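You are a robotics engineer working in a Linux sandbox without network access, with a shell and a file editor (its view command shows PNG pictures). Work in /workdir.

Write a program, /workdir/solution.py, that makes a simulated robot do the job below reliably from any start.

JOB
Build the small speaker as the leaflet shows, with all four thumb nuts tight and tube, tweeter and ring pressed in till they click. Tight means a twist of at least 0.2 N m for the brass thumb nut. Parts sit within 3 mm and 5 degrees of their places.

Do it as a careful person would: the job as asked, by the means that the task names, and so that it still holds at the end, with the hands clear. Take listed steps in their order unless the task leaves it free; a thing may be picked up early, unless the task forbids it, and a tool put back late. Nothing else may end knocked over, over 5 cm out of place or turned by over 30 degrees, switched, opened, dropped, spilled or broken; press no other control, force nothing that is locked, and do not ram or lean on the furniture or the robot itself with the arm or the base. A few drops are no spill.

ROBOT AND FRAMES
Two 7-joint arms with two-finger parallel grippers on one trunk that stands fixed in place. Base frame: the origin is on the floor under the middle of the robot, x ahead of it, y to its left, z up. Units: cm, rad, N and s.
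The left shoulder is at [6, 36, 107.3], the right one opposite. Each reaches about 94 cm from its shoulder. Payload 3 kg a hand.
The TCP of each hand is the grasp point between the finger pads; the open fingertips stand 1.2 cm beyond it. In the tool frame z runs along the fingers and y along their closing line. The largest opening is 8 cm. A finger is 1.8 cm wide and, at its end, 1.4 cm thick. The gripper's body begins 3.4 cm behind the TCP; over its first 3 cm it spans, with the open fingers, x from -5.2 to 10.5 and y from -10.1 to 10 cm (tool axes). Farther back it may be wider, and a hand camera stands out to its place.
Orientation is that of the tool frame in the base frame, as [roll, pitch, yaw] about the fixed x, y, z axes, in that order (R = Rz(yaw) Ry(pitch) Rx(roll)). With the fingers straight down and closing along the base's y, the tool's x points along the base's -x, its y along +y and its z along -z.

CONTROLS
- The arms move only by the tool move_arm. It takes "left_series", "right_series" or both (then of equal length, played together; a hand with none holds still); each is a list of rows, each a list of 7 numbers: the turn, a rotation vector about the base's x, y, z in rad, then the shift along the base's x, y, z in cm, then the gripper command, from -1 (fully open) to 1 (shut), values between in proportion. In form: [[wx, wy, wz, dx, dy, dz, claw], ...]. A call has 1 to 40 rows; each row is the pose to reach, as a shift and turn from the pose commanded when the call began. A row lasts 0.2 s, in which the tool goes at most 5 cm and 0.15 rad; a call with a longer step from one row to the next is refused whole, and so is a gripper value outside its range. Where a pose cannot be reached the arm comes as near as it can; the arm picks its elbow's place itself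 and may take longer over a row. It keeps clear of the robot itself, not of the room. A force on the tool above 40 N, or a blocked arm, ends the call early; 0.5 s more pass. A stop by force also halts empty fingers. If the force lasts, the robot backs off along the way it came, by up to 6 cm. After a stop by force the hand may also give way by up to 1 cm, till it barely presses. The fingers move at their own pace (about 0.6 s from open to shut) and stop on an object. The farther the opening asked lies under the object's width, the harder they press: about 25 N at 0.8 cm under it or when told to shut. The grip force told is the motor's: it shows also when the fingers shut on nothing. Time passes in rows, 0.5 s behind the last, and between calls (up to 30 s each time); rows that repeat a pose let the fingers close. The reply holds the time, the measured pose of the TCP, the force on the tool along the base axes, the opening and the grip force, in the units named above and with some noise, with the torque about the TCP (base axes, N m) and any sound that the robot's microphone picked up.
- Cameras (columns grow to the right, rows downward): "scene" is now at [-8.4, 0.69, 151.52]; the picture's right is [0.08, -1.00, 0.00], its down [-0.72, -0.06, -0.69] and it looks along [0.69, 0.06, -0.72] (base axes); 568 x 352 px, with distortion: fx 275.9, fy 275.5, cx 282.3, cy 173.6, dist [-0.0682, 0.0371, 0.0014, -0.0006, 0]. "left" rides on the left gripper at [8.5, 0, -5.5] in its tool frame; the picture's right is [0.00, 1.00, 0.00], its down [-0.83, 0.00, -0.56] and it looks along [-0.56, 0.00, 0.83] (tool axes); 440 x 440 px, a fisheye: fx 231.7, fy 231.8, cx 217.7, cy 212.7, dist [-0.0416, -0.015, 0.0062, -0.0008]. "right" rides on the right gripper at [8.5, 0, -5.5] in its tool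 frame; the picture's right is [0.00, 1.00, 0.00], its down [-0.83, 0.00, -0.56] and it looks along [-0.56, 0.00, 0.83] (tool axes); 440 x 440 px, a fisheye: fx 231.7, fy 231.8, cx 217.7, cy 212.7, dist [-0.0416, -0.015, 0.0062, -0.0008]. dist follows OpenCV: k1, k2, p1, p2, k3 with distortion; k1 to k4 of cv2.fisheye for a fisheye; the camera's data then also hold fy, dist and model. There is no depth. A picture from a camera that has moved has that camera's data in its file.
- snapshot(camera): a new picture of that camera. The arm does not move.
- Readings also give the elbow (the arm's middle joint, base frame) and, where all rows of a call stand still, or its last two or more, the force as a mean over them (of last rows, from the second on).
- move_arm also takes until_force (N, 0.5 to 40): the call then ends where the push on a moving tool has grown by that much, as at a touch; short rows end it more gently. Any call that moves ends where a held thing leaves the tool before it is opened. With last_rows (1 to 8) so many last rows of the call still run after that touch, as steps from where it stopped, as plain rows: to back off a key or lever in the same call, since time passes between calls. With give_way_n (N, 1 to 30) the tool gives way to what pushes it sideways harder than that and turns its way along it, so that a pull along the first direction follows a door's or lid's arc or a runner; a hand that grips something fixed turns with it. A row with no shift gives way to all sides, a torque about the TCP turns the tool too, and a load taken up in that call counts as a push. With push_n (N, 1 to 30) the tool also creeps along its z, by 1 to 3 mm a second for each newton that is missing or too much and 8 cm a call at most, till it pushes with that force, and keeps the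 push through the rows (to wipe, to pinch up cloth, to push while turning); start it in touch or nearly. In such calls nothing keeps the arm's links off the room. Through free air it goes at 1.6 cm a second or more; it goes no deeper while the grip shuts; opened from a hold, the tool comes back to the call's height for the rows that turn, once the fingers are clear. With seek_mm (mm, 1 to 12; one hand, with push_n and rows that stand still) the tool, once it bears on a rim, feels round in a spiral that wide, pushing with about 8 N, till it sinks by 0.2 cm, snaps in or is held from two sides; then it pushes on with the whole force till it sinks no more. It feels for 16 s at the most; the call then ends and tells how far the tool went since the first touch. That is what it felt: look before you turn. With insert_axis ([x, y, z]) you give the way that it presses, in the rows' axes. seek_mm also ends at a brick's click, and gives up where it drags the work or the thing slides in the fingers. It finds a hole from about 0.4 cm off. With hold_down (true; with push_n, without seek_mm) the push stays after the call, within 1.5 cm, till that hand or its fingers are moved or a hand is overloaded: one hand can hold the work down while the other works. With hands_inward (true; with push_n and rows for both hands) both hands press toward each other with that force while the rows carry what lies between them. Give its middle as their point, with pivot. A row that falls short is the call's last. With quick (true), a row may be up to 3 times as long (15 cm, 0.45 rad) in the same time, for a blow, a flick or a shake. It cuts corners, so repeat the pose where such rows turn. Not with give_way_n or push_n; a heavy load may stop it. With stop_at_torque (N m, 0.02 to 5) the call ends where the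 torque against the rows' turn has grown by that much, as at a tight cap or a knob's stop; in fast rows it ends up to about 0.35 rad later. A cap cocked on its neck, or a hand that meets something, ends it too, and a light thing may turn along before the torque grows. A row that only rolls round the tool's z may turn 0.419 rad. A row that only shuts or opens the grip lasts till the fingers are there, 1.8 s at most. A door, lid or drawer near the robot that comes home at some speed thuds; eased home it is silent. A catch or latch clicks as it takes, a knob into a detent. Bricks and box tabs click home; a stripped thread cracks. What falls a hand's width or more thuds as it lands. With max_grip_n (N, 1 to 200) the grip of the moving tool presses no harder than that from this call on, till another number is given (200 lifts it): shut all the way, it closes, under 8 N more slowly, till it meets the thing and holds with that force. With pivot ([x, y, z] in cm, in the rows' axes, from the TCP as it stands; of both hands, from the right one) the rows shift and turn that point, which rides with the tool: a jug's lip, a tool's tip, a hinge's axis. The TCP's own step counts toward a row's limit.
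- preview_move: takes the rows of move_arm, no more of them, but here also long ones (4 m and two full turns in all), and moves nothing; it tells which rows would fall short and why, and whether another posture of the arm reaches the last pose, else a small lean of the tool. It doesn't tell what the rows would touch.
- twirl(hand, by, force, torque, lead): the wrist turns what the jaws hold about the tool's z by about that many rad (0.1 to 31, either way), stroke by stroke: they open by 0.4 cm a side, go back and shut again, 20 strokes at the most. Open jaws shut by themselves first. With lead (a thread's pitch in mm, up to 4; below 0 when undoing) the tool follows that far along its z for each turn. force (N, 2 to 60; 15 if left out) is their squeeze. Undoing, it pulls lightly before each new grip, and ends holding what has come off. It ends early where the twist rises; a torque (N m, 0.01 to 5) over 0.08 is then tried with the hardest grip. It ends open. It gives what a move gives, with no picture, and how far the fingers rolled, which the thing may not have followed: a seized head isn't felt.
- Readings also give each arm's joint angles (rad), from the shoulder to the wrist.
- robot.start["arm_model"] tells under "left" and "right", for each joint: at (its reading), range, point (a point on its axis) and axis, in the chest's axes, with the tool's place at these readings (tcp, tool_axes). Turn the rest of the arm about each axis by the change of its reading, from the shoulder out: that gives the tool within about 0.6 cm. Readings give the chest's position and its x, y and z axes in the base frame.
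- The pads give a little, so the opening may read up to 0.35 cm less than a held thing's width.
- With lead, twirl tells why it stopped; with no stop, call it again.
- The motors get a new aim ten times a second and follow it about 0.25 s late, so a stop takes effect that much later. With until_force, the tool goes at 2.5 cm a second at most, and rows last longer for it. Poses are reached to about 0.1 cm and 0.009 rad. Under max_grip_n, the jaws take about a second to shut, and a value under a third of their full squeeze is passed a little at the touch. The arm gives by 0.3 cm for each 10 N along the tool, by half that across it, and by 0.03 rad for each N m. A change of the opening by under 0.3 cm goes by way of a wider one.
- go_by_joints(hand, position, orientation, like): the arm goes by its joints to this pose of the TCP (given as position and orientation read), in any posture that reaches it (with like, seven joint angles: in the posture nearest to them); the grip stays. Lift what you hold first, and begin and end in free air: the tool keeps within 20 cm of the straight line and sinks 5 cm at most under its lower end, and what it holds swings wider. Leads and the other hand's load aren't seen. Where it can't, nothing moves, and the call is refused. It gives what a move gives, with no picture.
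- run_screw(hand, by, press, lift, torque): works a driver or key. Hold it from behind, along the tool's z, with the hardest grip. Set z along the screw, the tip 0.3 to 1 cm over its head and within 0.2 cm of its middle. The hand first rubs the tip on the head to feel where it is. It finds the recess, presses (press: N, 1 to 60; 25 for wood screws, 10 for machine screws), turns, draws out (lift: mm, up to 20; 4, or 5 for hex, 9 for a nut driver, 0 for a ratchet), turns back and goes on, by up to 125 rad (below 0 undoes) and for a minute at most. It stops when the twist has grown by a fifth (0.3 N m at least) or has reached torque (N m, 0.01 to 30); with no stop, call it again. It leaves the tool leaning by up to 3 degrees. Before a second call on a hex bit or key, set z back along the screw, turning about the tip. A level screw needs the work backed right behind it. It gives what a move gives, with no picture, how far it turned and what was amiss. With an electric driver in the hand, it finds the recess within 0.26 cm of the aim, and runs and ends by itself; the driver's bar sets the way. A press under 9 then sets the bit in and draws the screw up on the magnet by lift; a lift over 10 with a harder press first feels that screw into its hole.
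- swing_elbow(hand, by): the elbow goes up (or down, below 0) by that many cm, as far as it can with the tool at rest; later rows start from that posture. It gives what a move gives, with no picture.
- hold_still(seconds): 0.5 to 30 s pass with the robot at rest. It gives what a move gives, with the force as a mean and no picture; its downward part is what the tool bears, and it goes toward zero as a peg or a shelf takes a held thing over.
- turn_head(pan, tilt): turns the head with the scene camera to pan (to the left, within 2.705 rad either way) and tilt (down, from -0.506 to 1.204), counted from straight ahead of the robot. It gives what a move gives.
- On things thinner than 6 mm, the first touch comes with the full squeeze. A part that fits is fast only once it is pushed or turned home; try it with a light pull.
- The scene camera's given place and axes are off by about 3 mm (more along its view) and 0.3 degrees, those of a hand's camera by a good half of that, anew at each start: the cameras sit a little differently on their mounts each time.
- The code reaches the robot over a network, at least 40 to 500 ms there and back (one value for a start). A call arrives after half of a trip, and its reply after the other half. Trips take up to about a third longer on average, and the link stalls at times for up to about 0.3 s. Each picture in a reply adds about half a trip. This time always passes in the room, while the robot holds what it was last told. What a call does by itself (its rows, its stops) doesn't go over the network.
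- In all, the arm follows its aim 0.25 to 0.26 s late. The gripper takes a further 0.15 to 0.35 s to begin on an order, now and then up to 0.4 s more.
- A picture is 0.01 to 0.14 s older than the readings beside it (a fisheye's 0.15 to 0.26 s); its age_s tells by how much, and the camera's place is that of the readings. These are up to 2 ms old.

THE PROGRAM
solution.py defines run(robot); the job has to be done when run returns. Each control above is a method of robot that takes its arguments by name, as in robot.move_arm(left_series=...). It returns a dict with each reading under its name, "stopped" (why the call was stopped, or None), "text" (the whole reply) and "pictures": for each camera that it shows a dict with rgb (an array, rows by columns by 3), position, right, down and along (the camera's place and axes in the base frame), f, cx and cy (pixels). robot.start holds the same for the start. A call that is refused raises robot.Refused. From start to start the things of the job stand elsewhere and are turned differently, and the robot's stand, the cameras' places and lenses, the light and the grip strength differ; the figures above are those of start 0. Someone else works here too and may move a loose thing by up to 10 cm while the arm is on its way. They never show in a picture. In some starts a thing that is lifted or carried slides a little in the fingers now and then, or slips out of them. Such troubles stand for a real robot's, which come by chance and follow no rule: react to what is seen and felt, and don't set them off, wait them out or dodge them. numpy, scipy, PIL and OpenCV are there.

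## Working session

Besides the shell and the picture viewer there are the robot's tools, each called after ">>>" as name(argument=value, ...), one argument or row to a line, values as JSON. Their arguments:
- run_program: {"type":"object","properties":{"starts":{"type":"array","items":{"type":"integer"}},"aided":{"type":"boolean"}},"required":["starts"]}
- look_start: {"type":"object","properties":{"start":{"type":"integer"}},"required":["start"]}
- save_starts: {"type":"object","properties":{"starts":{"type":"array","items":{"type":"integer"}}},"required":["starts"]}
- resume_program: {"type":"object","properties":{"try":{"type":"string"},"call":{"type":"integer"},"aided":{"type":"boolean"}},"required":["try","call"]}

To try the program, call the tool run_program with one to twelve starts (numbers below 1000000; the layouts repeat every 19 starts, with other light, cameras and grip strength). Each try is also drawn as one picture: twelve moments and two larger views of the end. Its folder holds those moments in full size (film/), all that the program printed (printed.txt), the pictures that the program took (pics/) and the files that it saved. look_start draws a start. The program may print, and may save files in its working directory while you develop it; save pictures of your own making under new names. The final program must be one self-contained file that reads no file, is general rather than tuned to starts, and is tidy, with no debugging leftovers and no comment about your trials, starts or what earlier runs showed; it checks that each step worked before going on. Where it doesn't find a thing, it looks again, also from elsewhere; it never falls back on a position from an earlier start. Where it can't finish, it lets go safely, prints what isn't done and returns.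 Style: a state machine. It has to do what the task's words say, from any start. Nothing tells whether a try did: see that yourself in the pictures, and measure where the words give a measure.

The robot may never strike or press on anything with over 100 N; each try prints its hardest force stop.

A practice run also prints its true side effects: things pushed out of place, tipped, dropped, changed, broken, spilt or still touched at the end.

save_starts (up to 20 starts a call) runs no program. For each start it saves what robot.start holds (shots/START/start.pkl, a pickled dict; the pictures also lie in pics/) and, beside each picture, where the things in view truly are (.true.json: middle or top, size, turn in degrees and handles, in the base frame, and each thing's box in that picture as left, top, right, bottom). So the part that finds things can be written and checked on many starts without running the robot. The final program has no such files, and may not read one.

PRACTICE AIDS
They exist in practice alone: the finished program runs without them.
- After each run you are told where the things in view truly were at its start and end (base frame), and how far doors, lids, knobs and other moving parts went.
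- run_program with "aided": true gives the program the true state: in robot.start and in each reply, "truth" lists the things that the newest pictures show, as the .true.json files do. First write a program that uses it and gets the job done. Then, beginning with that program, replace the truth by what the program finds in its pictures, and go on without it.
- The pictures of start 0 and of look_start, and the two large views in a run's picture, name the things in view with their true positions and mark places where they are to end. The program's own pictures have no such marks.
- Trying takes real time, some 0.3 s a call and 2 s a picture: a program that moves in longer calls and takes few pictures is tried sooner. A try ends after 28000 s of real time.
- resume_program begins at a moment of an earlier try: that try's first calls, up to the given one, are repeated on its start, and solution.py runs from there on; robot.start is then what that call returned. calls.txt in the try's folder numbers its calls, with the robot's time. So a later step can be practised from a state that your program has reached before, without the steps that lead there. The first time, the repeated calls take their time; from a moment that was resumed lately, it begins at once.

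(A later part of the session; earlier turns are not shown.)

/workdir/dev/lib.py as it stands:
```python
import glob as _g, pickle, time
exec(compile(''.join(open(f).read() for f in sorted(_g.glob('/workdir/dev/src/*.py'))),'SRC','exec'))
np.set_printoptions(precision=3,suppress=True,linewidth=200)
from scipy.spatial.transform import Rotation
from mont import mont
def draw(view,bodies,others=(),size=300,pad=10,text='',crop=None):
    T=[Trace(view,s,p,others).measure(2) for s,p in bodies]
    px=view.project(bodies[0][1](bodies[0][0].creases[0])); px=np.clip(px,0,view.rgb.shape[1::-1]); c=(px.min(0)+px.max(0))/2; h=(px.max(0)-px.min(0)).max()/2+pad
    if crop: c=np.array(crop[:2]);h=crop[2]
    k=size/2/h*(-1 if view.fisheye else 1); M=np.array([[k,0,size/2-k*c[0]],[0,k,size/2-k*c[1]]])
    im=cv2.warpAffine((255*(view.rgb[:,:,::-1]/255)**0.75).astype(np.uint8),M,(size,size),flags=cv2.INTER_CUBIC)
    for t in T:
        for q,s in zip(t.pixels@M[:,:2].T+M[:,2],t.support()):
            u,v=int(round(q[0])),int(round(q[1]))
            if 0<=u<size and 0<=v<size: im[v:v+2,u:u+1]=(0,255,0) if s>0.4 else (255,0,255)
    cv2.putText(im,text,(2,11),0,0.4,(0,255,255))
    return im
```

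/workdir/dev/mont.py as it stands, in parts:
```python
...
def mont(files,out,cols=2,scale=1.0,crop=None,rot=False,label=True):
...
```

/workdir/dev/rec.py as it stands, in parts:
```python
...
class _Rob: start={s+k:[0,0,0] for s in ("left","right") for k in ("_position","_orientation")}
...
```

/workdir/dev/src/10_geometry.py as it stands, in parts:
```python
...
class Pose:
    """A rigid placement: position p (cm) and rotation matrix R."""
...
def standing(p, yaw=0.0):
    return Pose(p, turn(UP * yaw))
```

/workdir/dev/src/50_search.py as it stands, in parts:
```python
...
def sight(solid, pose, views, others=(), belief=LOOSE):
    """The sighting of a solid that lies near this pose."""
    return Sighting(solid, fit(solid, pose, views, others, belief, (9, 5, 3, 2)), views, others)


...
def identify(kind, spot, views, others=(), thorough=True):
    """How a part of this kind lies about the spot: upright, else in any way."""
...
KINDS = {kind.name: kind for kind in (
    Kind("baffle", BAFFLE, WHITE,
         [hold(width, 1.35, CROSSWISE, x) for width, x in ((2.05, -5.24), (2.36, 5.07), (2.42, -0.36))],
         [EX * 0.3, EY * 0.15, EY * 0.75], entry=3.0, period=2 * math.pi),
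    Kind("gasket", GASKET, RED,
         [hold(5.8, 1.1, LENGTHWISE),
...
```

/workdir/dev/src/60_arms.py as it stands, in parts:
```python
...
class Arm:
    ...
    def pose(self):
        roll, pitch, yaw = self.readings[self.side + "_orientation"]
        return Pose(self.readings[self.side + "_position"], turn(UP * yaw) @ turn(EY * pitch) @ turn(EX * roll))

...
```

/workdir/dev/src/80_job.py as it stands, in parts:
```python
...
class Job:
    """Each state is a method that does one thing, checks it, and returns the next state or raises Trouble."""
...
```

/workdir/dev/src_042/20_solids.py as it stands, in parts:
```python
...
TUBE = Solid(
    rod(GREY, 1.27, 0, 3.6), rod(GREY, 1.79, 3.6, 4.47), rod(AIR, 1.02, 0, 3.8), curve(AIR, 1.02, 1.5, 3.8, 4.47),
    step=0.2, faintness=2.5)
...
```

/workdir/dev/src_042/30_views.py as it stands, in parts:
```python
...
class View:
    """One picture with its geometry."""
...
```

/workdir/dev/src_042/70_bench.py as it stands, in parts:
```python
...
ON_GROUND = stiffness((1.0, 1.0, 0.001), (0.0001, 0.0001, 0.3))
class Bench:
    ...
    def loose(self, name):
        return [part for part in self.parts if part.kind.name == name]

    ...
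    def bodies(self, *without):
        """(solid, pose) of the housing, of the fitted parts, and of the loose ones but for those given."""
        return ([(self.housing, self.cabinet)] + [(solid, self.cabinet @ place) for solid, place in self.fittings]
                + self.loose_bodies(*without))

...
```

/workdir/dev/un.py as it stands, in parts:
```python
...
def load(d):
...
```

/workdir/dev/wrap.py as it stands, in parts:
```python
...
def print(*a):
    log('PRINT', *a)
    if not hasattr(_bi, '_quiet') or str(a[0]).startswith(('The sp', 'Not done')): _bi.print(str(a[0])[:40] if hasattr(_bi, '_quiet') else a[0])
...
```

View /tmp/m513.png

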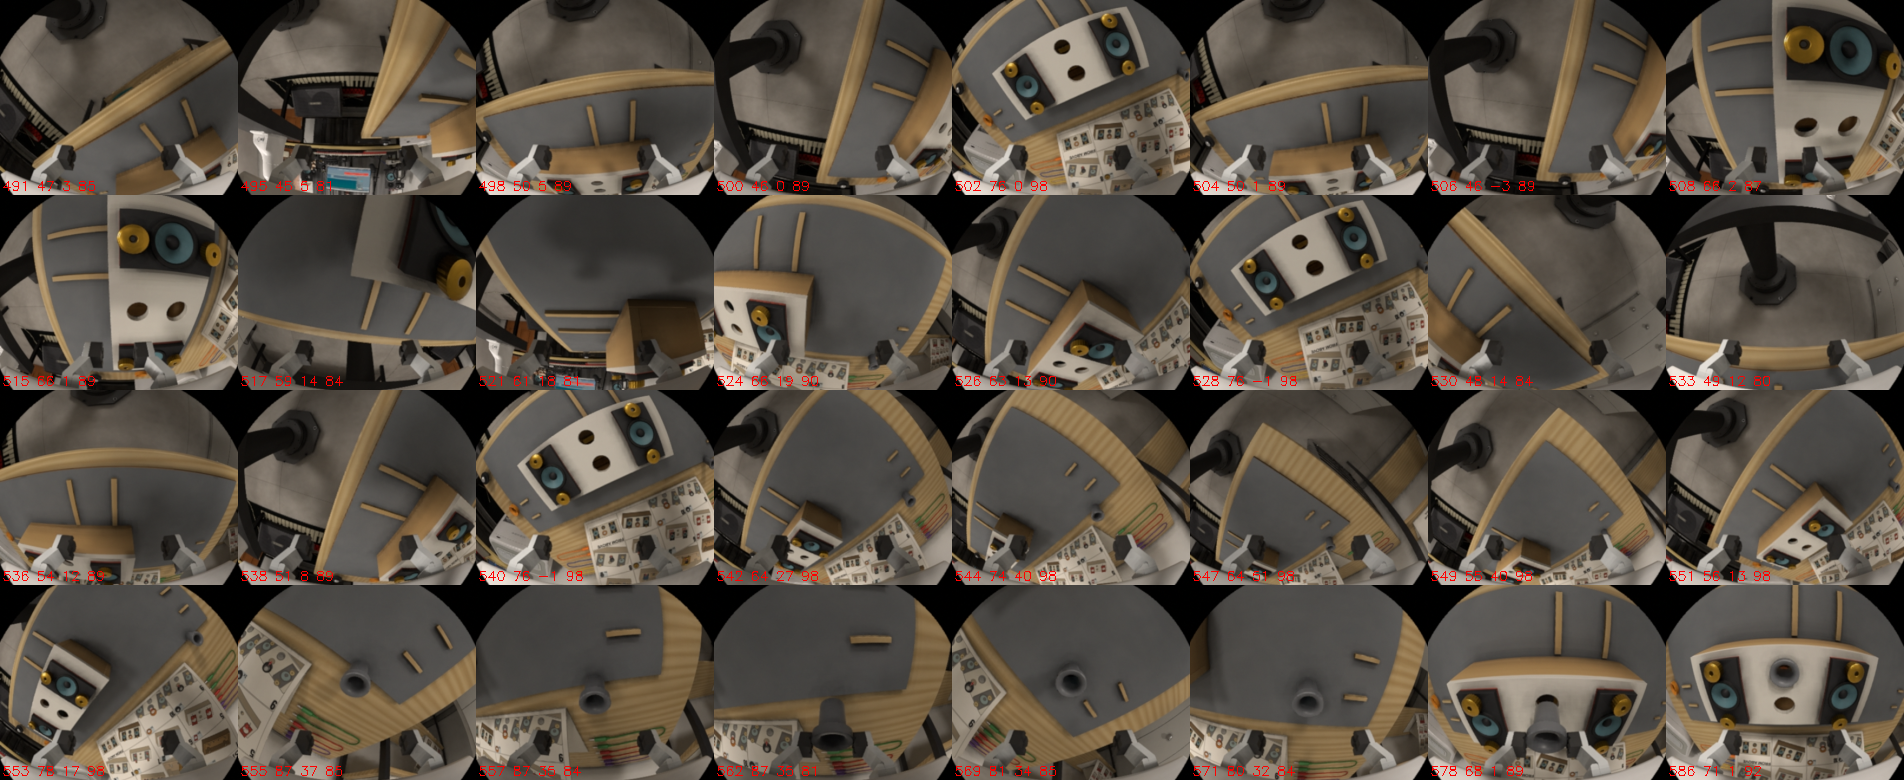

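```bash
cd /workdir/dev; python build.py; cat src/50_search.py; cat un.py
```

```text
2250 lines
# ---------------------------------------------------------------- finding things

ANY_SPIN = [turn(UP * k * math.pi / 8) for k in range(16)]
LENGTHWISE, CROSSWISE = ANY_SPIN[::8], ANY_SPIN[4::8]


def hold(width, z, spins, x=0.0, y=0.0):
    """A hold on a part: the width between the fingers, the TCP in the part's frame, and the tool's turns that suit."""
    return width, np.array([x, y, z]), spins


class Kind:
    """A kind of part: its shape, its telling colour, how it is gripped and how it can lie.

    Its first hold is the proper grip; the others are spare ones that serve to set it upright."""

    def __init__(self, name, solid, colour, holds, lies=None, entry=0.0, period=math.pi):
        self.name = name
        self.solid = solid
        self.colour = colour
        self.holds = holds
        self.width, point, self.spins = holds[0]
        self.grip = Pose(point, DOWN @ self.spins[0])
        self.entry = entry
        self.period = period
        self.round = lies is None
        spins = [turn(UP * a) for a in np.radians(np.arange(0, 360, 30 if self.round else 15))]
        self.upright = spins[:1 if self.round else round(12 * period / math.pi)]
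        if self.round:
            lies = [EY * math.radians(a) for a in (22, 44, 66, 88, 112, 145)]
        self.fallen = [spin @ turn(lie) for lie in lies for spin in spins]
        if colour not in (RED, BLUE, WHITE):
            self.fallen += [spin @ turn(EY * math.pi) for spin in self.upright]


def face_points(view, solid, pose, others, count):
    """Evenly spread points of the solid that the view shows, their stuffs, and the area that each stands for."""
    eye = pose.local(view.pose.p)
    ahead = unit(solid.middle - eye)
    u = unit(np.cross(ahead, EX if abs(ahead[0]) < 0.8 else EY))
    axes = np.array([u, np.cross(ahead, u)])
    corners = np.array(list(itertools.product(*zip(solid.low, solid.high)))) - eye
    spread = corners @ axes.T / np.maximum(corners @ ahead, 1.0)[:, None]
    low, size = spread.min(0), np.ptp(spread, axis=0)
    run = (np.arange(count) + 0.5) / count
    rays = unit(ahead + (low + size * np.stack(np.meshgrid(run, run), -1).reshape(-1, 2)) @ axes)
    depth, stuff = solid.cast(eye, rays)
    hit = stuff != AIR
    points = pose(eye + rays[hit] * depth[hit, None])
    seen = view.shows(points, others)
    return points[seen], stuff[hit][seen], size.prod() * (norm(solid.middle - eye) / count) ** 2, int(hit.sum())


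class Sighting:
    """How well the pictures bear out a solid at a pose."""

    def __init__(self, solid, pose, views, others=()):
        self.pose = pose
        self.middle = pose(solid.middle)
        self.score = self.shown = 0.0
        edges, colours, hues = np.array([0, 3.0]), np.array([0, 3.0]), np.array([0, 12.0])
        for view in views:
            points, stuff, area, whole = face_points(view, solid, pose, others, 36)
            if not len(points):
                continue
            odds = look_up(view.odds, stuff, view.project(points)) / 100
            trace = Trace(view, solid, pose, others).measure(2)
            good, weight = trace.weight @ trace.support(), trace.weight.sum()
            self.score += area * odds.sum() + 1.5 * solid.step * (good - 0.35 * weight)
            self.shown += len(points) / whole
            edges += good, weight
            for count, among in ((colours, odds), (hues, odds[np.isin(stuff, VIVID)])):
                count += (among > -0.2).sum(), len(among)
        self.edges, self.colour, self.hue = (matching / whole for matching, whole in (edges, colours, hues))
        # Glare turns black to grey, so any two of the three signs will do.
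        signs = sum((self.edges > 0.38, self.colour > 0.68, self.hue > 0.55))
        self.absent = self.shown > 0.4 and (self.edges < 0.2 or max(self.colour, self.hue) < 0.5)
        self.fair = self.edges > 0.27 and signs > 1 and self.shown > 0.4
        self.good = self.edges > 0.55 and self.colour > 0.82 and self.shown > 0.6

    def __lt__(self, other):
        return self.score < other.score


def sight(solid, pose, views, others=(), belief=LOOSE):
    """The sighting of a solid that lies near this pose."""
    return Sighting(solid, fit(solid, pose, views, others, belief, (9, 5, 3, 2)), views, others)


def slide(solid, pose, views, others, shifts, grain):
    """The best of the given shifts of a pose, with a rough score."""
    total = np.zeros(len(shifts))
    middle = pose(solid.middle)
    for view in views:
        points, stuff, area, _ = face_points(view, solid, pose, others, 13)
        if not len(points):
            continue
        moves = (view.project(middle + shifts) - view.project(middle))[:, None].astype(np.float32)
        total += look_up(view.odds, stuff, view.project(points).astype(np.float32) + moves).sum(1) * area / 100
        trace = Trace(view, solid, pose, others)
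        every = len(trace.points) // 70 + 1
        across = trace.across[::every]
        bins = np.round(np.arctan2(across[:, 1], across[:, 0]) * 8 / math.pi).astype(int) % 8
        spread = max(1.0, 0.6 * grain * view.focus[0] / norm(middle - view.pose.p))
        worth = np.append(np.exp(-0.5 * (np.arange(255) / 4 / spread) ** 2) - 0.45, 0)
        gaps = look_up(view.gaps, bins, trace.pixels[::every].astype(np.float32) + moves)
        total += worth[gaps] @ trace.weight[::every] * 1.5 * solid.step * every
    return total.max(), pose.shifted(shifts[total.argmax()])


def resting(solid, R, spot):
    """The pose in which the solid, turned by R, has its middle over the spot and its lowest point level with it."""
    middle = R @ solid.middle
    return Pose(spot - [middle[0], middle[1], (solid.creases[0] @ R[2]).min()], R)


def overturned(solid, pose):
    return pose @ Pose(UP * solid.high[2], turn(EX * math.pi))


def best_pose(solid, turns, spot, views, others=(), radius=1.5, heights=(-0.5, 0.2), keep=4, belief=LOOSE, grain=0.3):
    """Try the solid in all these turns about a spot; the best sighting after fitting."""
    run = np.arange(-round(radius / grain), round(radius / grain) + 1) * grain
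    shifts = np.array([s for s in itertools.product(run, run, heights) if math.hypot(s[0], s[1]) < radius + grain / 2])
    rough = sorted((slide(solid, resting(solid, R, spot), views, others, shifts, grain) for R in turns),
                   key=lambda found: -found[0])
    return max(sight(solid, pose, views, others, belief) for _, pose in rough[:keep])


def sweep(solid, pose, views, others=()):
    """The best sighting of a large, level body that may have been pushed some way from this pose."""
    turns = [pose.R @ turn(UP * a) for a in (-0.15, 0, 0.15)]
    spots = [pose.p + [x, y, 0] for x, y in itertools.product(range(-12, 13, 4), repeat=2) if math.hypot(x, y) < 13]
    return max(best_pose(solid, turns, spot, views, others, 2.8, (0,), 1, LEVEL, 0.7) for spot in spots)


def identify(kind, spot, views, others=(), thorough=True):
    """How a part of this kind lies about the spot: upright, else in any way."""
    best = best_pose(kind.solid, kind.upright, spot, views, others, radius=1.8, keep=2)
    if thorough or not best.good:
        if best.colour > 0.6:
            spot = np.append(best.middle[:2], spot[2])
        other = best_pose(kind.solid, kind.upright + kind.fallen, spot, views, others, keep=6)
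        if other.score > best.score + (0.03 * abs(best.score) if other.pose.tilt > 2.4 else 0):
            best = other
    return best


def blobs(kind, views, grid, open_ground, others=()):
    """The points of a grid on the open ground where the pictures hint at this kind; best first."""
    solid = kind.solid
    size = (solid.high[0] + solid.high[1]) / 2
    points = grid.reshape(-1, 3) + UP * 0.7 * solid.high[2]
    total, count = np.zeros((len(points), 2)), np.full((len(points), 1), 0.3)
    for view in views:
        far = np.linalg.norm(points - view.pose.p, axis=1)
        seen = open_ground.ravel() & (far < 45)
        seen[seen] = view.shows(points[seen], others)
        pixels = view.project(points[seen])
        least = -60 if kind.colour == GREY else 0
        match = {stuff: look_up(view.odds, stuff, pixels) > least for stuff in set(solid.stuff) - {AIR}}
        hints = np.c_[np.any(list(match.values()), 0), match[kind.colour]].astype(float)
        if kind.colour not in VIVID:
            near = 4 * size * view.focus[0] / far[seen]
            hints[:, 1] *= (sum(look_up(view.gaps, k, pixels) < near for k in range(8)) / 8) ** 4
        total[seen] += hints
        count[seen] += 1
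    shares = (total / count).reshape(*grid.shape[:2], 2)
    blur = 0.7 * size / norm(flat(grid[1, 0] - grid[0, 0]))
    heat = np.sqrt(cv2.GaussianBlur(shares, (0, 0), blur, borderType=cv2.BORDER_CONSTANT).prod(2))
    peaks = (heat >= cv2.dilate(heat, np.ones((5, 5), np.uint8))) & (heat > 0.12)
    return list(grid[peaks][np.argsort(-heat[peaks])])


KINDS = {kind.name: kind for kind in (
    Kind("baffle", BAFFLE, WHITE,
         [hold(width, 1.35, CROSSWISE, x) for width, x in ((2.05, -5.24), (2.36, 5.07), (2.42, -0.36))],
         [EX * 0.3, EY * 0.15, EY * 0.75], entry=3.0, period=2 * math.pi),
    Kind("gasket", GASKET, RED,
         [hold(5.8, 1.1, LENGTHWISE),
          *[hold(0.25, 0.92, turn(EX * edge * QUARTER) @ LENGTHWISE, y=edge * 2.6) for edge in (1, -1)]],
         [EX * 0.5, EX * 1.05, EY * 0.3, EY * 0.8], entry=2.1),
    Kind("pad", PAD, BLUE, [hold(4.8, 2.9, LENGTHWISE), hold(5.8, 2.9, CROSSWISE)],
         [EX * QUARTER, EY * QUARTER, EX * 0.6, EY * 0.6], entry=7.4),
    Kind("woofer", WOOFER, BLACK, [hold(5.8, 4.6, LENGTHWISE), hold(4.0, 1.8, ANY_SPIN[::2])],
         [EX * 1.31, EY * 0.82], entry=3.4),
    Kind("ring", RING, ORANGE, [hold(4.5, 1.5, ANY_SPIN)], entry=1.25),
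    Kind("board", BOARD, OCHRE,
         [hold(2.6, 2.2, LENGTHWISE), hold(2.6, 2.2, ANY_SPIN), hold(5.8, 0.9, CROSSWISE), hold(6.0, 0.9, LENGTHWISE)],
         [EX * 0.8, EY * 0.8, EX * 2.35, EY * 2.6], entry=6.4),
    Kind("tweeter", TWEETER, BLACK, [hold(4.6, 3.05, ANY_SPIN), hold(2.9, 1.6, ANY_SPIN)], entry=1.6),
    Kind("nut", NUT, BRASS, [hold(2.45, 1.7, ANY_SPIN)], entry=1.2),
    Kind("tube", TUBE, GREY, [hold(3.6, 5.05, ANY_SPIN), hold(2.55, 2.4, ANY_SPIN)], entry=3.6),
)}
# Turns after which a part looks nearly the same.
LOOK_ALIKE = {NUT: overturned(NUT, Pose()), RING: overturned(RING, Pose()), BAFFLE: standing([0, 0, 0], math.pi)}


"""rebuild a Job from an unaided run's pictures: j,V=load(folder)"""
from rec import *
from rec import _Rob
import glob,json,sys
def load(d):
    j=Job(_Rob()); b=j.bench; cams={a.side:a.camera for a in j.arms}; cams['scene']=Camera()
    fs=sorted(f for f in glob.glob(d+'/pics/*.json') if '/000_' not in f)
    def V(f,gap=8.0):
        if isinstance(f,int): f,=[x for x in fs if '/%03d_'%f in x[len(d):]]
        p=json.load(open(f)); p['rgb']=cv2.imread(f[:-4]+'png')[:,:,::-1]; s=f[:-5].split('_')[-1]
        return View(p,cams[s],None if s=='scene' else gap)
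    b.find_from_afar(V(fs[0])); zs=[]; sv=[]
    for s in('right','left'):
        a=[f for f in fs if s in f]; vs=[V(f) for f in a[:5]]; B=b.loose('baffle')[0]; bp=B.pose
        seen=best_pose(BAFFLE,[bp.R,bp.R@turn(UP*math.pi)],bp.p,vs[1:4],radius=2,heights=(-1.6,-.8,0,.8),belief=LEVEL)
        c=fit(CABINET,b.cabinet.shifted(seen.pose.p-bp.p),vs,belief=ON_GROUND,reaches=(8,4))
        c,p=calibrate(cams[s],vs,[(CABINET,c),(BAFFLE,seen.pose)]); balance(cams[s],vs,p); zs.append(c.p[2])
        b.mat=b.mat.shifted(c.p-b.cabinet.p); b.cabinet,B.pose=c,p; sv+=[V(f) for f in a[5:9]]
    b.cabinet=b.cabinet.levelled().at_height(np.mean(zs)); b.mat=fit(MAT,b.mat.at_height(np.mean(zs)),sv,b.bodies(),ON_GROUND)
    b.find_parts(sv,b.mat.p,TABLE,KINDS.values())
    for a in j.arms: put(j,a,a.rest)
    return j,V
def put(j,a,P,gap=8.0):
    R=P.R; j.readings.update({a.side+'_position':P.p,a.side+'_orientation':[math.atan2(R[2,1],R[2,2]),-math.asin(R[2,0]),P.yaw],a.side+'_finger_gap':gap,a.side+'_elbow':a.shoulder}); a.aim=P
def done(j,n):
    b=j.bench
    for s in b.steps[:n]:
        if not s.done: b.parts.remove(b.part_for(s)); s.done=True
    j.step=b.steps[n]; j.part=b.part_for(j.step)
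def ps(p): return '%s yaw%.0f tilt%.1f'%(p.p,math.degrees(p.yaw),math.degrees(p.tilt))
```

```bash
cd /workdir/dev; nproc; ls ../runs/043_start513; cat > t_ph.py <<'E'
import lib
from un import *
_id=lib.identify
def ident(kind,spot,views,others=(),thorough=True):
    s=_id(kind,spot,views,others,thorough)
    if kind.name=='tube' and s.fair: out.append('%s t%.0f e%.2f c%.2f sh%.1f sc%.0f%s'%(np.round(s.middle).astype(int),math.degrees(s.pose.tilt),s.edges,s.colour,s.shown,s.score,' GOOD'*bool(s.good)))
    n[0]+=kind.name=='tube'
    return s
lib.identify=ident
for d in sys.argv[1:]:
    out=[]; n=[0]; j,V=load(d); p=j.bench.loose('tube')[0].pose
    print(d[-3:],'chosen',p and np.round(p(TUBE.middle)).astype(int),'hints',n[0],'missing',[q.kind.name for q in j.bench.parts if not q.pose],' | '.join(out),flush=True)
E
time (ls -d ../runs/04[23]_* | OMP_NUM_THREADS=1 xargs -P 8 -n 1 python t_ph.py | sort)
```

```text
2
calls.txt
film
film.png
pics
printed.txt
solution.py
500 chosen [82 39 75] hints 2 missing [] [82 39 75] t2 e0.75 c0.89 sh3.0 sc66 GOOD
501 chosen [74 39 75] hints 4 missing [] [74 39 75] t3 e0.70 c0.87 sh3.0 sc60 GOOD
502 chosen [54 33 76] hints 1 missing [] [54 33 76] t0 e0.58 c1.00 sh2.3 sc33 GOOD
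503 chosen [61 12 76] hints 11 missing [] [61 12 76] t2 e0.54 c1.00 sh3.0 sc40
504 chosen [67 22 76] hints 11 missing [] [67 22 76] t8 e0.48 c1.00 sh3.0 sc36
505 chosen [47 28 76] hints 1 missing [] [47 28 76] t0 e0.61 c0.99 sh2.0 sc30 GOOD
506 chosen [78 45 75] hints 3 missing [] [78 45 75] t0 e0.78 c0.91 sh3.0 sc65 GOOD
507 chosen [54 44 75] hints 5 missing [] [54 44 75] t0 e0.72 c0.93 sh2.9 sc53 GOOD
508 chosen [54 45 75] hints 3 missing [] [54 45 75] t82 e0.59 c0.96 sh3.0 sc55 GOOD
509 chosen [71 30 76] hints 1 missing [] [71 30 76] t2 e0.61 c1.00 sh3.0 sc44 GOOD
510 chosen [58 42 76] hints 1 missing [] [58 42 76] t6 e0.62 c1.00 sh3.0 sc43 GOOD
511 chosen [74 30 75] hints 3 missing [] [74 30 75] t1 e0.75 c0.90 sh3.0 sc65 GOOD
512 chosen [55 34 76] hints 1 missing [] [55 34 76] t1 e0.60 c1.00 sh2.8 sc44 GOOD
513 chosen None hints 11 missing ['tube'] [92 19 75] t63 e0.42 c0.89 sh3.0 sc22 | [93 27 77] t142 e0.49 c0.69 sh3.0 sc27
514 chosen [86 34 75] hints 2 missing [] [86 34 75] t2 e0.72 c0.87 sh3.0 sc64 GOOD
515 chosen [69 49 75] hints 3 missing [] [69 49 75] t1 e0.72 c0.91 sh3.0 sc54 GOOD
516 chosen [58 37 76] hints 1 missing [] [58 37 76] t0 e0.69 c1.00 sh3.0 sc55 GOOD
517 chosen [53 35 76] hints 1 missing [] [53 35 76] t1 e0.67 c1.00 sh2.1 sc35 GOOD
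518 chosen [82 39 74] hints 3 missing [] [82 39 74] t82 e0.68 c0.94 sh3.0 sc68 GOOD
519 chosen [82 39 75] hints 2 missing [] [82 39 75] t2 e0.74 c0.89 sh3.0 sc59 GOOD
520 chosen [74 39 75] hints 3 missing [] [74 39 75] t2 e0.73 c0.88 sh3.0 sc65 GOOD
521 chosen [54 34 76] hints 1 missing [] [54 34 76] t0 e0.60 c0.99 sh2.4 sc37 GOOD
522 chosen [61 12 76] hints 11 missing [] [61 12 76] t2 e0.47 c1.00 sh3.0 sc32 | [ 74 -57  76] t50 e0.40 c1.00 sh2.6 sc31
523 chosen [67 22 76] hints 11 missing [] [67 22 76] t10 e0.46 c1.00 sh3.0 sc38 | [ 73 -52  73] t67 e0.42 c0.96 sh3.0 sc39
real	5m34.176s
user	10m26.132s
sys	0m9.167s
```

View /tmp/m523.png

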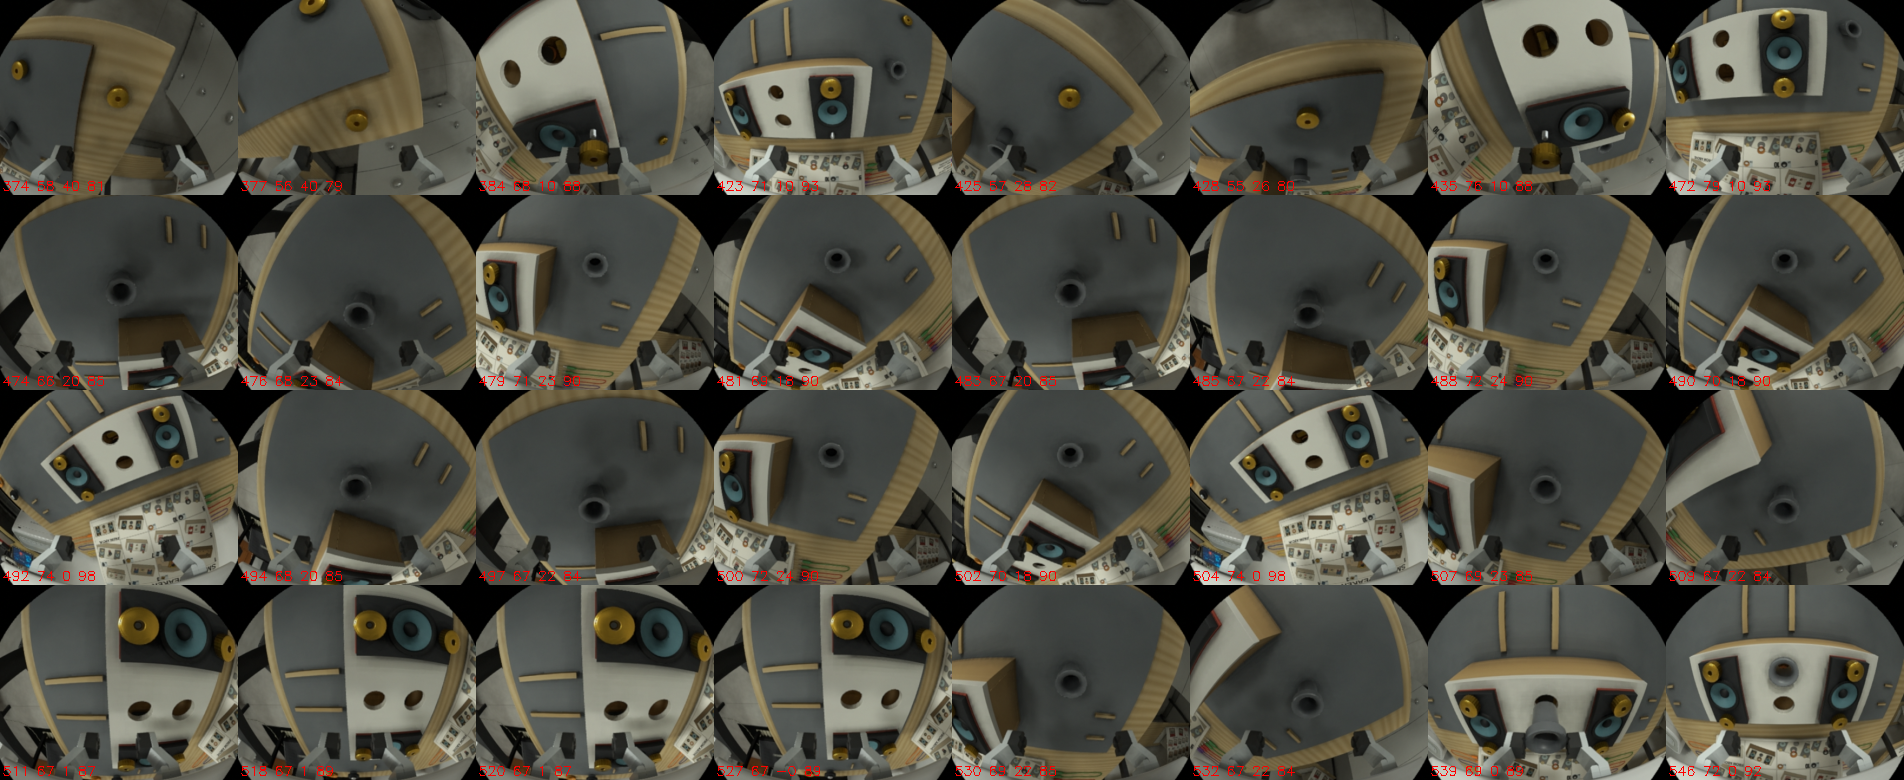

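```bash
cd /workdir/dev; cat src/30_views.py src/40_fit.py; grep -n "^TUBE" -A4 src/20_solids.py; cat > t_ph2.py <<'E'
import lib
from un import *
def quick(r):
    ns={}; exec(open('/tmp/state_%s.py'%r[-3:]).read(),ns); S=ns['_S']
    j=Job(_Rob()); b=j.bench; b.mat=Pose(S['mat'][0],np.array(S['mat'][1])); b.cabinet=Pose(S['cab'][0],np.array(S['cab'][1]))
    cams={}
    for a in j.arms:
        p,R,w=S['cams'][a.side]; a.camera.seat=Pose(p,np.array(R)); a.camera.white=np.array(w); cams[a.side]=a.camera
    def V(n,gap=8.0):
        f,=glob.glob('/workdir/runs/%s/pics/%03d_*.json'%(r,n)); p=json.load(open(f)); p['rgb']=cv2.imread(f[:-4]+'png')[:,:,::-1]
        return View(p,cams[f[:-5].split('_')[-1]],gap)
    return j,V
def ss(s): return '%s t%.0f e%.2f c%.2f sh%.1f sc%.0f%s'%(np.round(s.middle,1),math.degrees(s.pose.tilt),s.edges,s.colour,s.shown,s.score,' GOOD' if s.good else ' fair' if s.fair else ' ABSENT' if s.absent else '')
if __name__=='__main__':
    j,V=quick('043_start523'); b=j.bench
    for s in b.steps[:12]: s.done=True
    b.parts=b.parts[12:]; b.cabinet=standing([72.2,1.2,b.mat.p[2]])
    T=standing([67.1,22.3,b.mat.p[2]]); ims=[]
    for ns in ((474,476),(479,481),(483,485),(494,497),(507,509),(530,532)):
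        vs=[V(n) for n in ns]; O=b.bodies()
        a=sight(TUBE,T,vs,O); g=sight(TUBE,T,vs,O,ON_GROUND); i=identify(KINDS['tube'],T.p,vs,O)
        print(ns,'sight',ss(a),'| ground',ss(g),'| ident',ss(i))
        ims+=[draw(v,[(TUBE,g.pose)],O,300,12) for v in vs]
    mont(ims,'/tmp/m.png',6)
E
OMP_NUM_THREADS=1 python t_ph2.py
```

```text
# ---------------------------------------------------------------- pictures

CAMERA_PITCH = math.atan2(8.5, 12.5)
CAMERA_MOUNT = Pose([8.5, 0, -5.5], turn(-EY * CAMERA_PITCH) @ turn(UP * math.pi / 2))

VIVID = (BLUE, RED, TEAL, BRASS, ORANGE, OCHRE, YELLOW)
# Mean and spread of each stuff's tones (see View.raw_tones).
TONES = {
    WOOD: ((4.6, 0.195, 0.355), (0.45, 0.03, 0.045)), STEEL: ((4.85, 0.01, 0.03), (0.35, 0.035, 0.06)),
    WHITE: ((5.2, 0.02, 0.06), (0.22, 0.02, 0.025)), BLACK: ((3.78, 0.0, 0.0), (0.19, 0.035, 0.04)),
    BLUE: ((4.15, -0.17, -0.14), (0.35, 0.04, 0.04)), RED: ((4.52, 0.77, 0.25), (0.25, 0.07, 0.045)),
    TEAL: ((4.34, -0.27, -0.04), (0.28, 0.045, 0.03)), BRASS: ((4.66, 0.255, 0.95), (0.35, 0.045, 0.17)),
    ORANGE: ((4.8, 0.44, 0.85), (0.28, 0.05, 0.2)), GREY: ((4.2, -0.01, 0.0), (0.42, 0.03, 0.045)),
    OCHRE: ((4.55, 0.24, 0.65), (0.3, 0.03, 0.09)), YELLOW: ((4.85, 0.19, 1.08), (0.28, 0.03, 0.17)),
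    COPPER: ((4.1, 0.66, 0.95), (0.25, 0.12, 0.25)), FELT: ((4.38, -0.015, -0.01), (0.22, 0.022, 0.022)),
    PINE: ((4.8, 0.145, 0.315), (0.28, 0.025, 0.035)),
}


def sample(image, pixels, smooth=cv2.INTER_LINEAR):
    """The image's values at an array of (column, row) places."""
    places = pixels.reshape(-1, 2).astype(np.float32)
    padded = np.resize(places, (len(places) // 1024 + 1, 1024, 2)) if len(places) else np.zeros((1, 1, 2), np.float32)
    values = cv2.remap(image, padded, None, smooth)
    return values.reshape(-1, *image.shape[2:])[:len(places)].reshape(*pixels.shape[:-1], *image.shape[2:])


def look_up(layers, layer, pixels):
    rows, columns = layers.shape[1:]
    places = (pixels + 0.5).astype(np.int32)
    return layers[layer, places[..., 1].clip(0, rows - 1), places[..., 0].clip(0, columns - 1)]


class Camera:
    """What has been learnt of one camera: how it sits on its mount, and its colour cast."""

    def __init__(self):
        self.seat = Pose()
        self.white = np.zeros(3)
        self.masks = {}


class View:
    """One picture with its geometry."""

    def __init__(self, picture, camera, gap=None):
        self.camera = camera
        self.rgb = np.asarray(picture["rgb"], np.uint8)
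        u, _, vt = np.linalg.svd(np.array([picture["right"], picture["down"], picture["along"]], float).T)
        self.told = Pose(picture["position"], u @ vt)
        self.tool = self.told @ CAMERA_MOUNT.inverse()
        self.focus = np.array([picture["f"], picture.get("fy", picture["f"])], float)
        self.centre = np.array([picture["cx"], picture["cy"]], float)
        self.k = np.append(np.array(picture.get("dist", []), float), np.zeros(5))
        self.fisheye = picture.get("model") == "fisheye"
        self.free = self._free_pixels(gap)
        self._slopes = {}
        self._odds = None
        self._gaps = None

    @property
    def pose(self):
        return self.told @ self.camera.seat

    def _distort(self, q):
        k = self.k
        if self.fisheye:
            r = np.hypot(q[..., 0], q[..., 1]) + 1e-12
            t = np.minimum(np.arctan2(r, q[..., 2]), 1.5)
            s = t * t
            return q[..., :2] * (t * (1 + s * (k[0] + s * (k[1] + s * (k[2] + s * k[3])))) / r)[..., None]
        x, y = (np.clip(q[..., i] / np.maximum(q[..., 2], 1e-3), -2, 2) for i in (0, 1))
        s = x * x + y * y
        g = 1 + s * (k[0] + s * (k[1] + s * k[4]))
        return np.stack([x * g + 2 * k[2] * x * y + k[3] * (s + 2 * x * x),
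                         y * g + k[2] * (s + 2 * y * y) + 2 * k[3] * x * y], -1)

    def project(self, points):
        return self._distort(self.pose.local(points)) * self.focus + self.centre

    def _own_rays(self, pixels):
        goal = (np.asarray(pixels, float) - self.centre) / self.focus
        m = goal.copy()
        for _ in range(7):
            t = np.linalg.norm(m, axis=-1, keepdims=True) + 1e-12
            q = np.concatenate([m * np.sin(t) / t, np.cos(t)] if self.fisheye else [m, 1 + 0 * t], -1)
            m += goal - self._distort(q)
        return unit(q)

    def rays(self, pixels):
        return self._own_rays(pixels) @ self.pose.R.T

    def _free_pixels(self, gap):
        """1 where the picture shows the room, 0 on the robot's own hand and outside the lens."""
        key = None if gap is None else round(gap * 5)
        if key not in self.camera.masks:
            rows, columns = self.rgb.shape[:2]
            free = np.zeros((rows, columns), np.uint8)
            free[3:-3, 3:-3] = 1
            if gap is not None:
                pixels = np.stack(np.meshgrid(np.arange(0.5, columns, 2), np.arange(0.5, rows, 2)), -1)
                rays = self._own_rays(pixels).reshape(-1, 3)
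                depth, _ = Solid(*hand_blocks(gap)[:10]).cast(CAMERA_MOUNT.p, rays @ CAMERA_MOUNT.R.T)
                clear = (np.isinf(depth) & (rays[:, 2] > 0.5)).reshape(pixels.shape[:2]).astype(np.uint8)
                free &= cv2.erode(cv2.resize(clear, (columns, rows)), np.ones((11, 11), np.uint8))
            self.camera.masks[key] = free
        return self.camera.masks[key]

    def shows(self, points, others=()):
        """Which of the points are in the picture and not hidden by the other (solid, pose) pairs."""
        seen = sample(self.free, self.project(points), cv2.INTER_NEAREST) > 0
        eye = self.pose.p
        far = np.linalg.norm(points - eye, axis=1)
        rays = (points - eye) / far[:, None]
        for solid, pose in others:
            middle = pose(solid.middle) - eye
            along = np.clip(rays @ middle, 0, far)
            near = seen & (np.linalg.norm(rays * along[:, None] - middle, axis=1) < solid.radius)
            if near.any():
                seen[near] = solid.cast(pose.local(eye), rays[near] @ pose.R)[0] > far[near] - 0.3
        return seen

    def slopes(self, gamma=2.2):
        """Gradients of the light along the columns and the rows, and the light itself."""
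        if gamma not in self._slopes:
            light = cv2.GaussianBlur((self.rgb.astype(np.float32) / 255) ** gamma, (0, 0), 0.6)
            light = cv2.transform(light, np.array([[0.35, 0.5, 0.15], [1, -1, 0], [0.5, 0.5, -1]]))
            gradients = [cv2.Scharr(light, cv2.CV_32F, *order, scale=1 / 32) for order in ((1, 0), (0, 1))]
            self._slopes[gamma] = [*gradients, light[..., 0] + 0.01]
        return self._slopes[gamma]

    def raw_tones(self):
        """Log brightness, red over green, and green over blue."""
        r, g, b = cv2.split(np.log(cv2.GaussianBlur(self.rgb.astype(np.float32), (0, 0), 0.7) + 12))
        return cv2.merge([(r + g) / 2, r - g, g - b])

    @property
    def odds(self):
        """For each stuff and pixel, how far the colour speaks for it against the background: -100 to 100."""
        if self._odds is None:
            tones = cv2.split(self.raw_tones() - self.camera.white.astype(np.float32))

            def likeness(stuff):
                mean, spread = TONES[stuff]
                return -3 * np.log1p(sum(((t - m) / s) ** 2 for t, m, s in zip(tones, mean, spread)) / 5)

            rest = np.maximum.reduce([likeness(stuff) for stuff in (FELT, PINE, WOOD, WHITE)])
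            self._odds = np.zeros((len(TONES) + 1, *self.free.shape), np.int8)
            for stuff in TONES:
                self._odds[stuff] = np.clip(likeness(stuff) - np.maximum(rest, -4.5) + 0.5, -2, 2) * 50 * self.free
            burnt_out = self.rgb.min(2) > 245
            self._odds[WHITE][burnt_out & (self.free > 0)] = 25
        return self._odds

    @property
    def gaps(self):
        """For each of eight directions and each pixel, the distance to the nearest such edge, in quarter pixels."""
        if self._gaps is None:
            gx, gy, light = self.slopes()
            gain = (3000 / light ** 0.75)[..., None]
            edges = cv2.Canny((gx * gain).astype(np.int16), (gy * gain).astype(np.int16), 55, 90, L2gradient=True) > 0
            doubled = np.arctan2(2 * (gx * gy).sum(2), (gx * gx - gy * gy).sum(2))
            self._gaps = np.zeros((8, *edges.shape), np.uint8)
            for k in range(8):
                chosen = edges & (np.cos(doubled - k * math.pi / 4) > 0.72)
                far = cv2.distanceTransform((~chosen).astype(np.uint8), cv2.DIST_L2, 3)
                self._gaps[k] = np.where(self.free, np.minimum(far * 4, 254), 255)
        return self._gaps


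# ---------------------------------------------------------------- fitting shapes to pictures

EDGE_BIAS = 0.25  # pixels by which an edge seems to lie toward its bright side


class Trace:
    """The visible edges of a solid in one view, and the picture's edges found across them."""

    def __init__(self, view, solid, pose, others=()):
        self.view = view
        self.solid = solid
        eye = pose.local(view.pose.p)
        points, tangents, outs = solid.outlines(eye)
        probes = points + 0.015 * outs - eye
        far = np.linalg.norm(probes, axis=1)
        keep = solid.cast(eye, probes / far[:, None])[0] > far - 0.01
        keep[keep] = view.shows(pose(points[keep]), others)
        facing = abs((unit(np.cross(probes, tangents)) * outs).sum(1, keepdims=True))
        inset = solid.rounding * outs * (math.sqrt(2) - 1 / facing.clip(math.sqrt(0.5)))
        self.points, tangents = pose((points - inset)[keep]), tangents[keep] @ pose.R.T
        places = view.project(self.points + np.vstack([np.zeros(3), 0.01 * np.eye(3)])[:, None])
        self.pixels = places[0]
        rates = (places[1:] - self.pixels) * 100
        self.along = unit(np.einsum("nk,knu->nu", tangents, rates))
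        self.across = self.along[:, ::-1] * [1, -1]
        self.rate = np.einsum("nu,knu->nk", self.across, rates)
        aside = unit(self.rate) @ pose.R * 1.5 / (np.linalg.norm(self.rate, axis=1, keepdims=True) + 1e-6)
        depth, stuff = solid.cast(eye, unit(np.vstack([points[keep] - aside, points[keep] + aside]) - eye))
        depth, self.sides = np.minimum(depth, 1e3).reshape(2, -1), stuff.reshape(2, -1)
        plain = np.where(abs(depth[0] - depth[1]) > 0.5, 0.6, 0.35) * np.where(self.sides[0] == BLACK, 0.4, 1.0)
        self.weight = np.where(self.sides[0] != self.sides[1], 1.0, plain)

    def measure(self, reach):
        """Look so many pixels to both sides; note the place and the worth of every edge found."""
        steps = np.arange(-reach - 0.5, reach + 0.6, 0.5)
        places = self.pixels[:, None] + steps[:, None] * self.across[:, None]
        gx, gy, light = (sample(g, places, cv2.INTER_CUBIC) for g in self.view.slopes(self.solid.gamma))
        nx, ny = self.across[:, 0, None, None], self.across[:, 1, None, None]
        across = gx * nx + gy * ny
        power, stray = np.linalg.norm(across, axis=2), np.linalg.norm(gx * ny - gy * nx, axis=2)[:, 1:-1]
        a, b, c = power[:, :-2], power[:, 1:-1], power[:, 2:]
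        light = light[:, 1:-1].clip(0.01)
        clean = np.maximum(b * b - 3 * stray * stray, 0) * 900 * self.solid.faintness / light ** 1.5
        self.worth = ((b > a) & (b >= c)) * clean / (clean + 1.0)
        self.offset = steps[1:-1] + np.clip(0.25 * (c - a) / np.maximum(2 * b - a - c, 1e-6), -0.3, 0.3)
        for stuff, other, side in ((*self.sides, -1), (*self.sides[::-1], 1)):
            beside = places[:, 1:-1] + side * 2 * self.across[:, None]
            odds = look_up(self.view.odds, np.where(stuff == AIR, other, stuff)[:, None], beside) / 100
            sense = np.where(stuff == AIR, -1.0 * np.isin(other, VIVID), np.isin(stuff, VIVID + (BLACK,)))
            self.worth *= np.clip(1 + 0.8 * sense[:, None] * odds, 0, 1)
        self.light = across[:, 1:-1, 0] / light
        self.offset -= EDGE_BIAS * np.tanh(5 * self.light)
        return self

    def match(self, moved, spread):
        """For edges that have moved so far: where the picture wants them, and how surely."""
        near = self.worth * np.exp(-0.5 * ((self.offset - moved[:, None]) / spread) ** 2)
        total = near.sum(1)
        return (near * self.offset).sum(1) / (total + 1e-9), self.weight * total / (total + 0.25)

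    def support(self, spread=0.8):
        return (self.worth * np.exp(-0.5 * (self.offset / spread) ** 2)).max(1)

    def jacobian(self, about):
        return np.c_[self.rate, np.cross(self.points - about, self.rate)]


def stiffness(shift, rotation, axes=np.eye(3)):
    """The weight of a belief about a pose, from its spreads along and about the given axes."""
    frame = np.kron(np.eye(2), axes)
    spreads = np.append(np.broadcast_to(shift, 3), np.broadcast_to(rotation, 3))
    return frame @ np.diag(spreads ** -2.0) @ frame.T


LOOSE = stiffness(1.0, 0.4)
LEVEL = stiffness(1.0, (0.001, 0.001, 0.4))


def fit(solid, pose, views, others=(), belief=LOOSE, reaches=(5, 2.5, 2), riders=()):
    """Move the solid, held back by the belief, till its edges lie on those of the pictures.

    The riders, (solid, place on it) pairs, move along and are matched too."""
    prior = pose
    for reach in reaches:
        group = [(solid, pose)] + [(rider, pose @ place) for rider, place in riders]
        traces = [Trace(view, *body, [*others, *group[:k], *group[k + 1:]]).measure(reach + 1)
                  for view in views for k, body in enumerate(group)]
        middle = pose(solid.middle)
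        jacobians = [trace.jacobian(middle) for trace in traces]
        back = np.append(prior(solid.middle) - middle, turn_of(prior.R @ pose.R.T))
        step = np.zeros(6)
        for spread in np.geomspace(reach * 0.5, max(0.6, reach * 0.2), 6):
            normal, side = belief.copy(), belief @ back
            for trace, jacobian in zip(traces, jacobians):
                wanted, sure = trace.match(jacobian @ step, spread)
                weighted = jacobian.T * (sure / (0.6 + spread ** 2))
                normal += weighted @ jacobian
                side += weighted @ wanted
            step = np.linalg.solve(normal, side)
        R = turn(step[3:]) @ pose.R
        pose = Pose(middle + step[:3] - R @ solid.middle, R)
    return pose


def edge_support(solid, pose, views, others=()):
    """The share of the solid's visible edges that the pictures confirm."""
    traces = [Trace(view, solid, pose, others).measure(2) for view in views]
    return sum(t.weight @ t.support() for t in traces) / (sum(t.weight.sum() for t in traces) + 3)


def calibrate(camera, views, bodies):
    """Find the camera's seat together with the poses of the level (solid, pose) pairs that its views show."""
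    bodies = list(bodies)
    size = 6 + 6 * len(bodies)
    for reach in (7, 4, 2.5, 2):
        rows = []
        for view, (k, (solid, pose)) in itertools.product(views, enumerate(bodies)):
            trace = Trace(view, solid, pose, bodies[:k] + bodies[k + 1:]).measure(reach + 1)
            jacobian = np.zeros((len(trace.points), size))
            jacobian[:, :6] = -trace.jacobian(view.pose.p) @ np.kron(np.eye(2), view.pose.R)
            jacobian[:, 6 * k + 6:6 * k + 12] = trace.jacobian(pose.p)
            rows.append((trace, jacobian))
        belief = np.kron(np.eye(len(bodies) + 1), LEVEL)
        belief[:6, :6] = stiffness(0.15, 0.003)
        back = np.concatenate([-camera.seat.p, -turn_of(camera.seat.R)]
                              + [np.append(np.zeros(3), swing(pose.axis, UP)) for _, pose in bodies])
        step = np.zeros(size)
        for spread in np.geomspace(reach * 0.5, max(0.6, reach * 0.2), 6):
            normal, side = belief.copy(), belief @ back
            for trace, jacobian in rows:
                wanted, sure = trace.match(jacobian @ step, spread)
                weighted = jacobian.T * (sure / (0.6 + spread ** 2))
                normal += weighted @ jacobian
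                side += weighted @ wanted
            step = np.linalg.solve(normal, side)
        steps = step.reshape(-1, 2, 3)
        camera.seat = camera.seat @ Pose(steps[0, 0], turn(steps[0, 1]))
        bodies = [(solid, pose.shifted(shift).turned(by)) for (solid, pose), (shift, by) in zip(bodies, steps[1:])]
    return [pose for _, pose in bodies]


def balance(camera, views, baffle):
    """Learn the camera's colour cast from the white baffle."""
    spots = baffle([(x, y, 0.9) for x in (-5, -2, 2, 5) for y in (-12.5, -5, -3, 3, 5, 12.5)])
    tones = np.vstack([sample(view.raw_tones(), view.project(spots))[view.shows(spots)] for view in views])
    if len(tones) > 10:
        camera.white = (np.median(tones, 0) - TONES[WHITE][0]) * [0.5, 1, 1]


138:TUBE_X, TWEETER_X = -2.9, 2.37
139-FLOOR, RIM, STUD_TOP = 1.2, 8.0, 11.0
140-STUDS = [(x * STUD_X, y * BAY_Y) for y in (1, -1) for x in (1, -1)]
141-
142-CABINET = Solid(
--
169:TUBE = Solid(
170-    rod(GREY, 1.27, 0, 3.6), rod(GREY, 1.79, 3.6, 4.47), rod(AIR, 1.02, 0, 3.8), curve(AIR, 1.02, 1.5, 3.8, 4.47),
171-    step=0.2, faintness=2.5)
172-TWEETER = Solid(
173-    rod(STEEL, 1.45, 0, 1.6), rod(BLACK, 2.3, 1.6, 2.45), rod(BLACK, 1.22, 2.45, 3.15),Traceback (most recent call last):
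  File "/workdir/dev/t_ph2.py", line 15, in <module>
    j,V=quick('043_start523'); b=j.bench
        ~~~~~^^^^^^^^^^^^^^^^
  File "/workdir/dev/t_ph2.py", line 5, in quick
    j=Job(_Rob()); b=j.bench; b.mat=Pose(S['mat'][0],np.array(S['mat'][1])); b.cabinet=Pose(S['cab'][0],np.array(S['cab'][1]))
          ^^^^
NameError: name '_Rob' is not defined
```

View /tmp/m.png

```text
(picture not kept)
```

```bash
cd /workdir/dev; sed -i 's/^from un import \*/from un import *\nfrom rec import _Rob/' t_ph2.py; OMP_NUM_THREADS=1 python t_ph2.py
```

```text
(474, 476) sight [67.1 22.1 75.6] t13 e0.30 c1.00 sh2.0 sc21 | ground [67.1 22.2 76. ] t0 e0.37 c1.00 sh2.0 sc24 | ident [67.1 22.4 76. ] t13 e0.32 c1.00 sh2.0 sc23
(479, 481) sight [67.  22.2 76. ] t1 e0.71 c1.00 sh2.0 sc33 GOOD | ground [67.  22.2 76. ] t0 e0.71 c1.00 sh2.0 sc33 GOOD | ident [67.  22.2 76. ] t1 e0.71 c1.00 sh2.0 sc33 GOOD
(483, 485) sight [67.1 22.5 76.1] t6 e0.37 c1.00 sh2.0 sc25 | ground [67.  22.3 76. ] t0 e0.37 c1.00 sh2.0 sc24 | ident [67.1 22.5 76.1] t6 e0.37 c1.00 sh2.0 sc25
(494, 497) sight [67.2 22.2 75.4] t7 e0.29 c1.00 sh2.0 sc20 | ground [67.  22.3 76. ] t0 e0.38 c1.00 sh2.0 sc24 fair | ident [67.2 21.8 74.7] t20 e0.32 c1.00 sh2.0 sc23
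(507, 509) sight [66.8 22.2 76.1] t6 e0.42 c1.00 sh2.0 sc25 fair | ground [67.  22.2 76. ] t0 e0.49 c1.00 sh2.0 sc28 fair | ident [66.8 22.2 76.1] t6 e0.43 c1.00 sh2.0 sc25 fair
(530, 532) sight [66.9 22.1 76.1] t6 e0.47 c1.00 sh2.0 sc27 fair | ground [67.  22.3 76. ] t0 e0.53 c1.00 sh2.0 sc30 fair | ident [66.9 22.1 76.1] t7 e0.46 c1.00 sh2.0 sc27 fair
```

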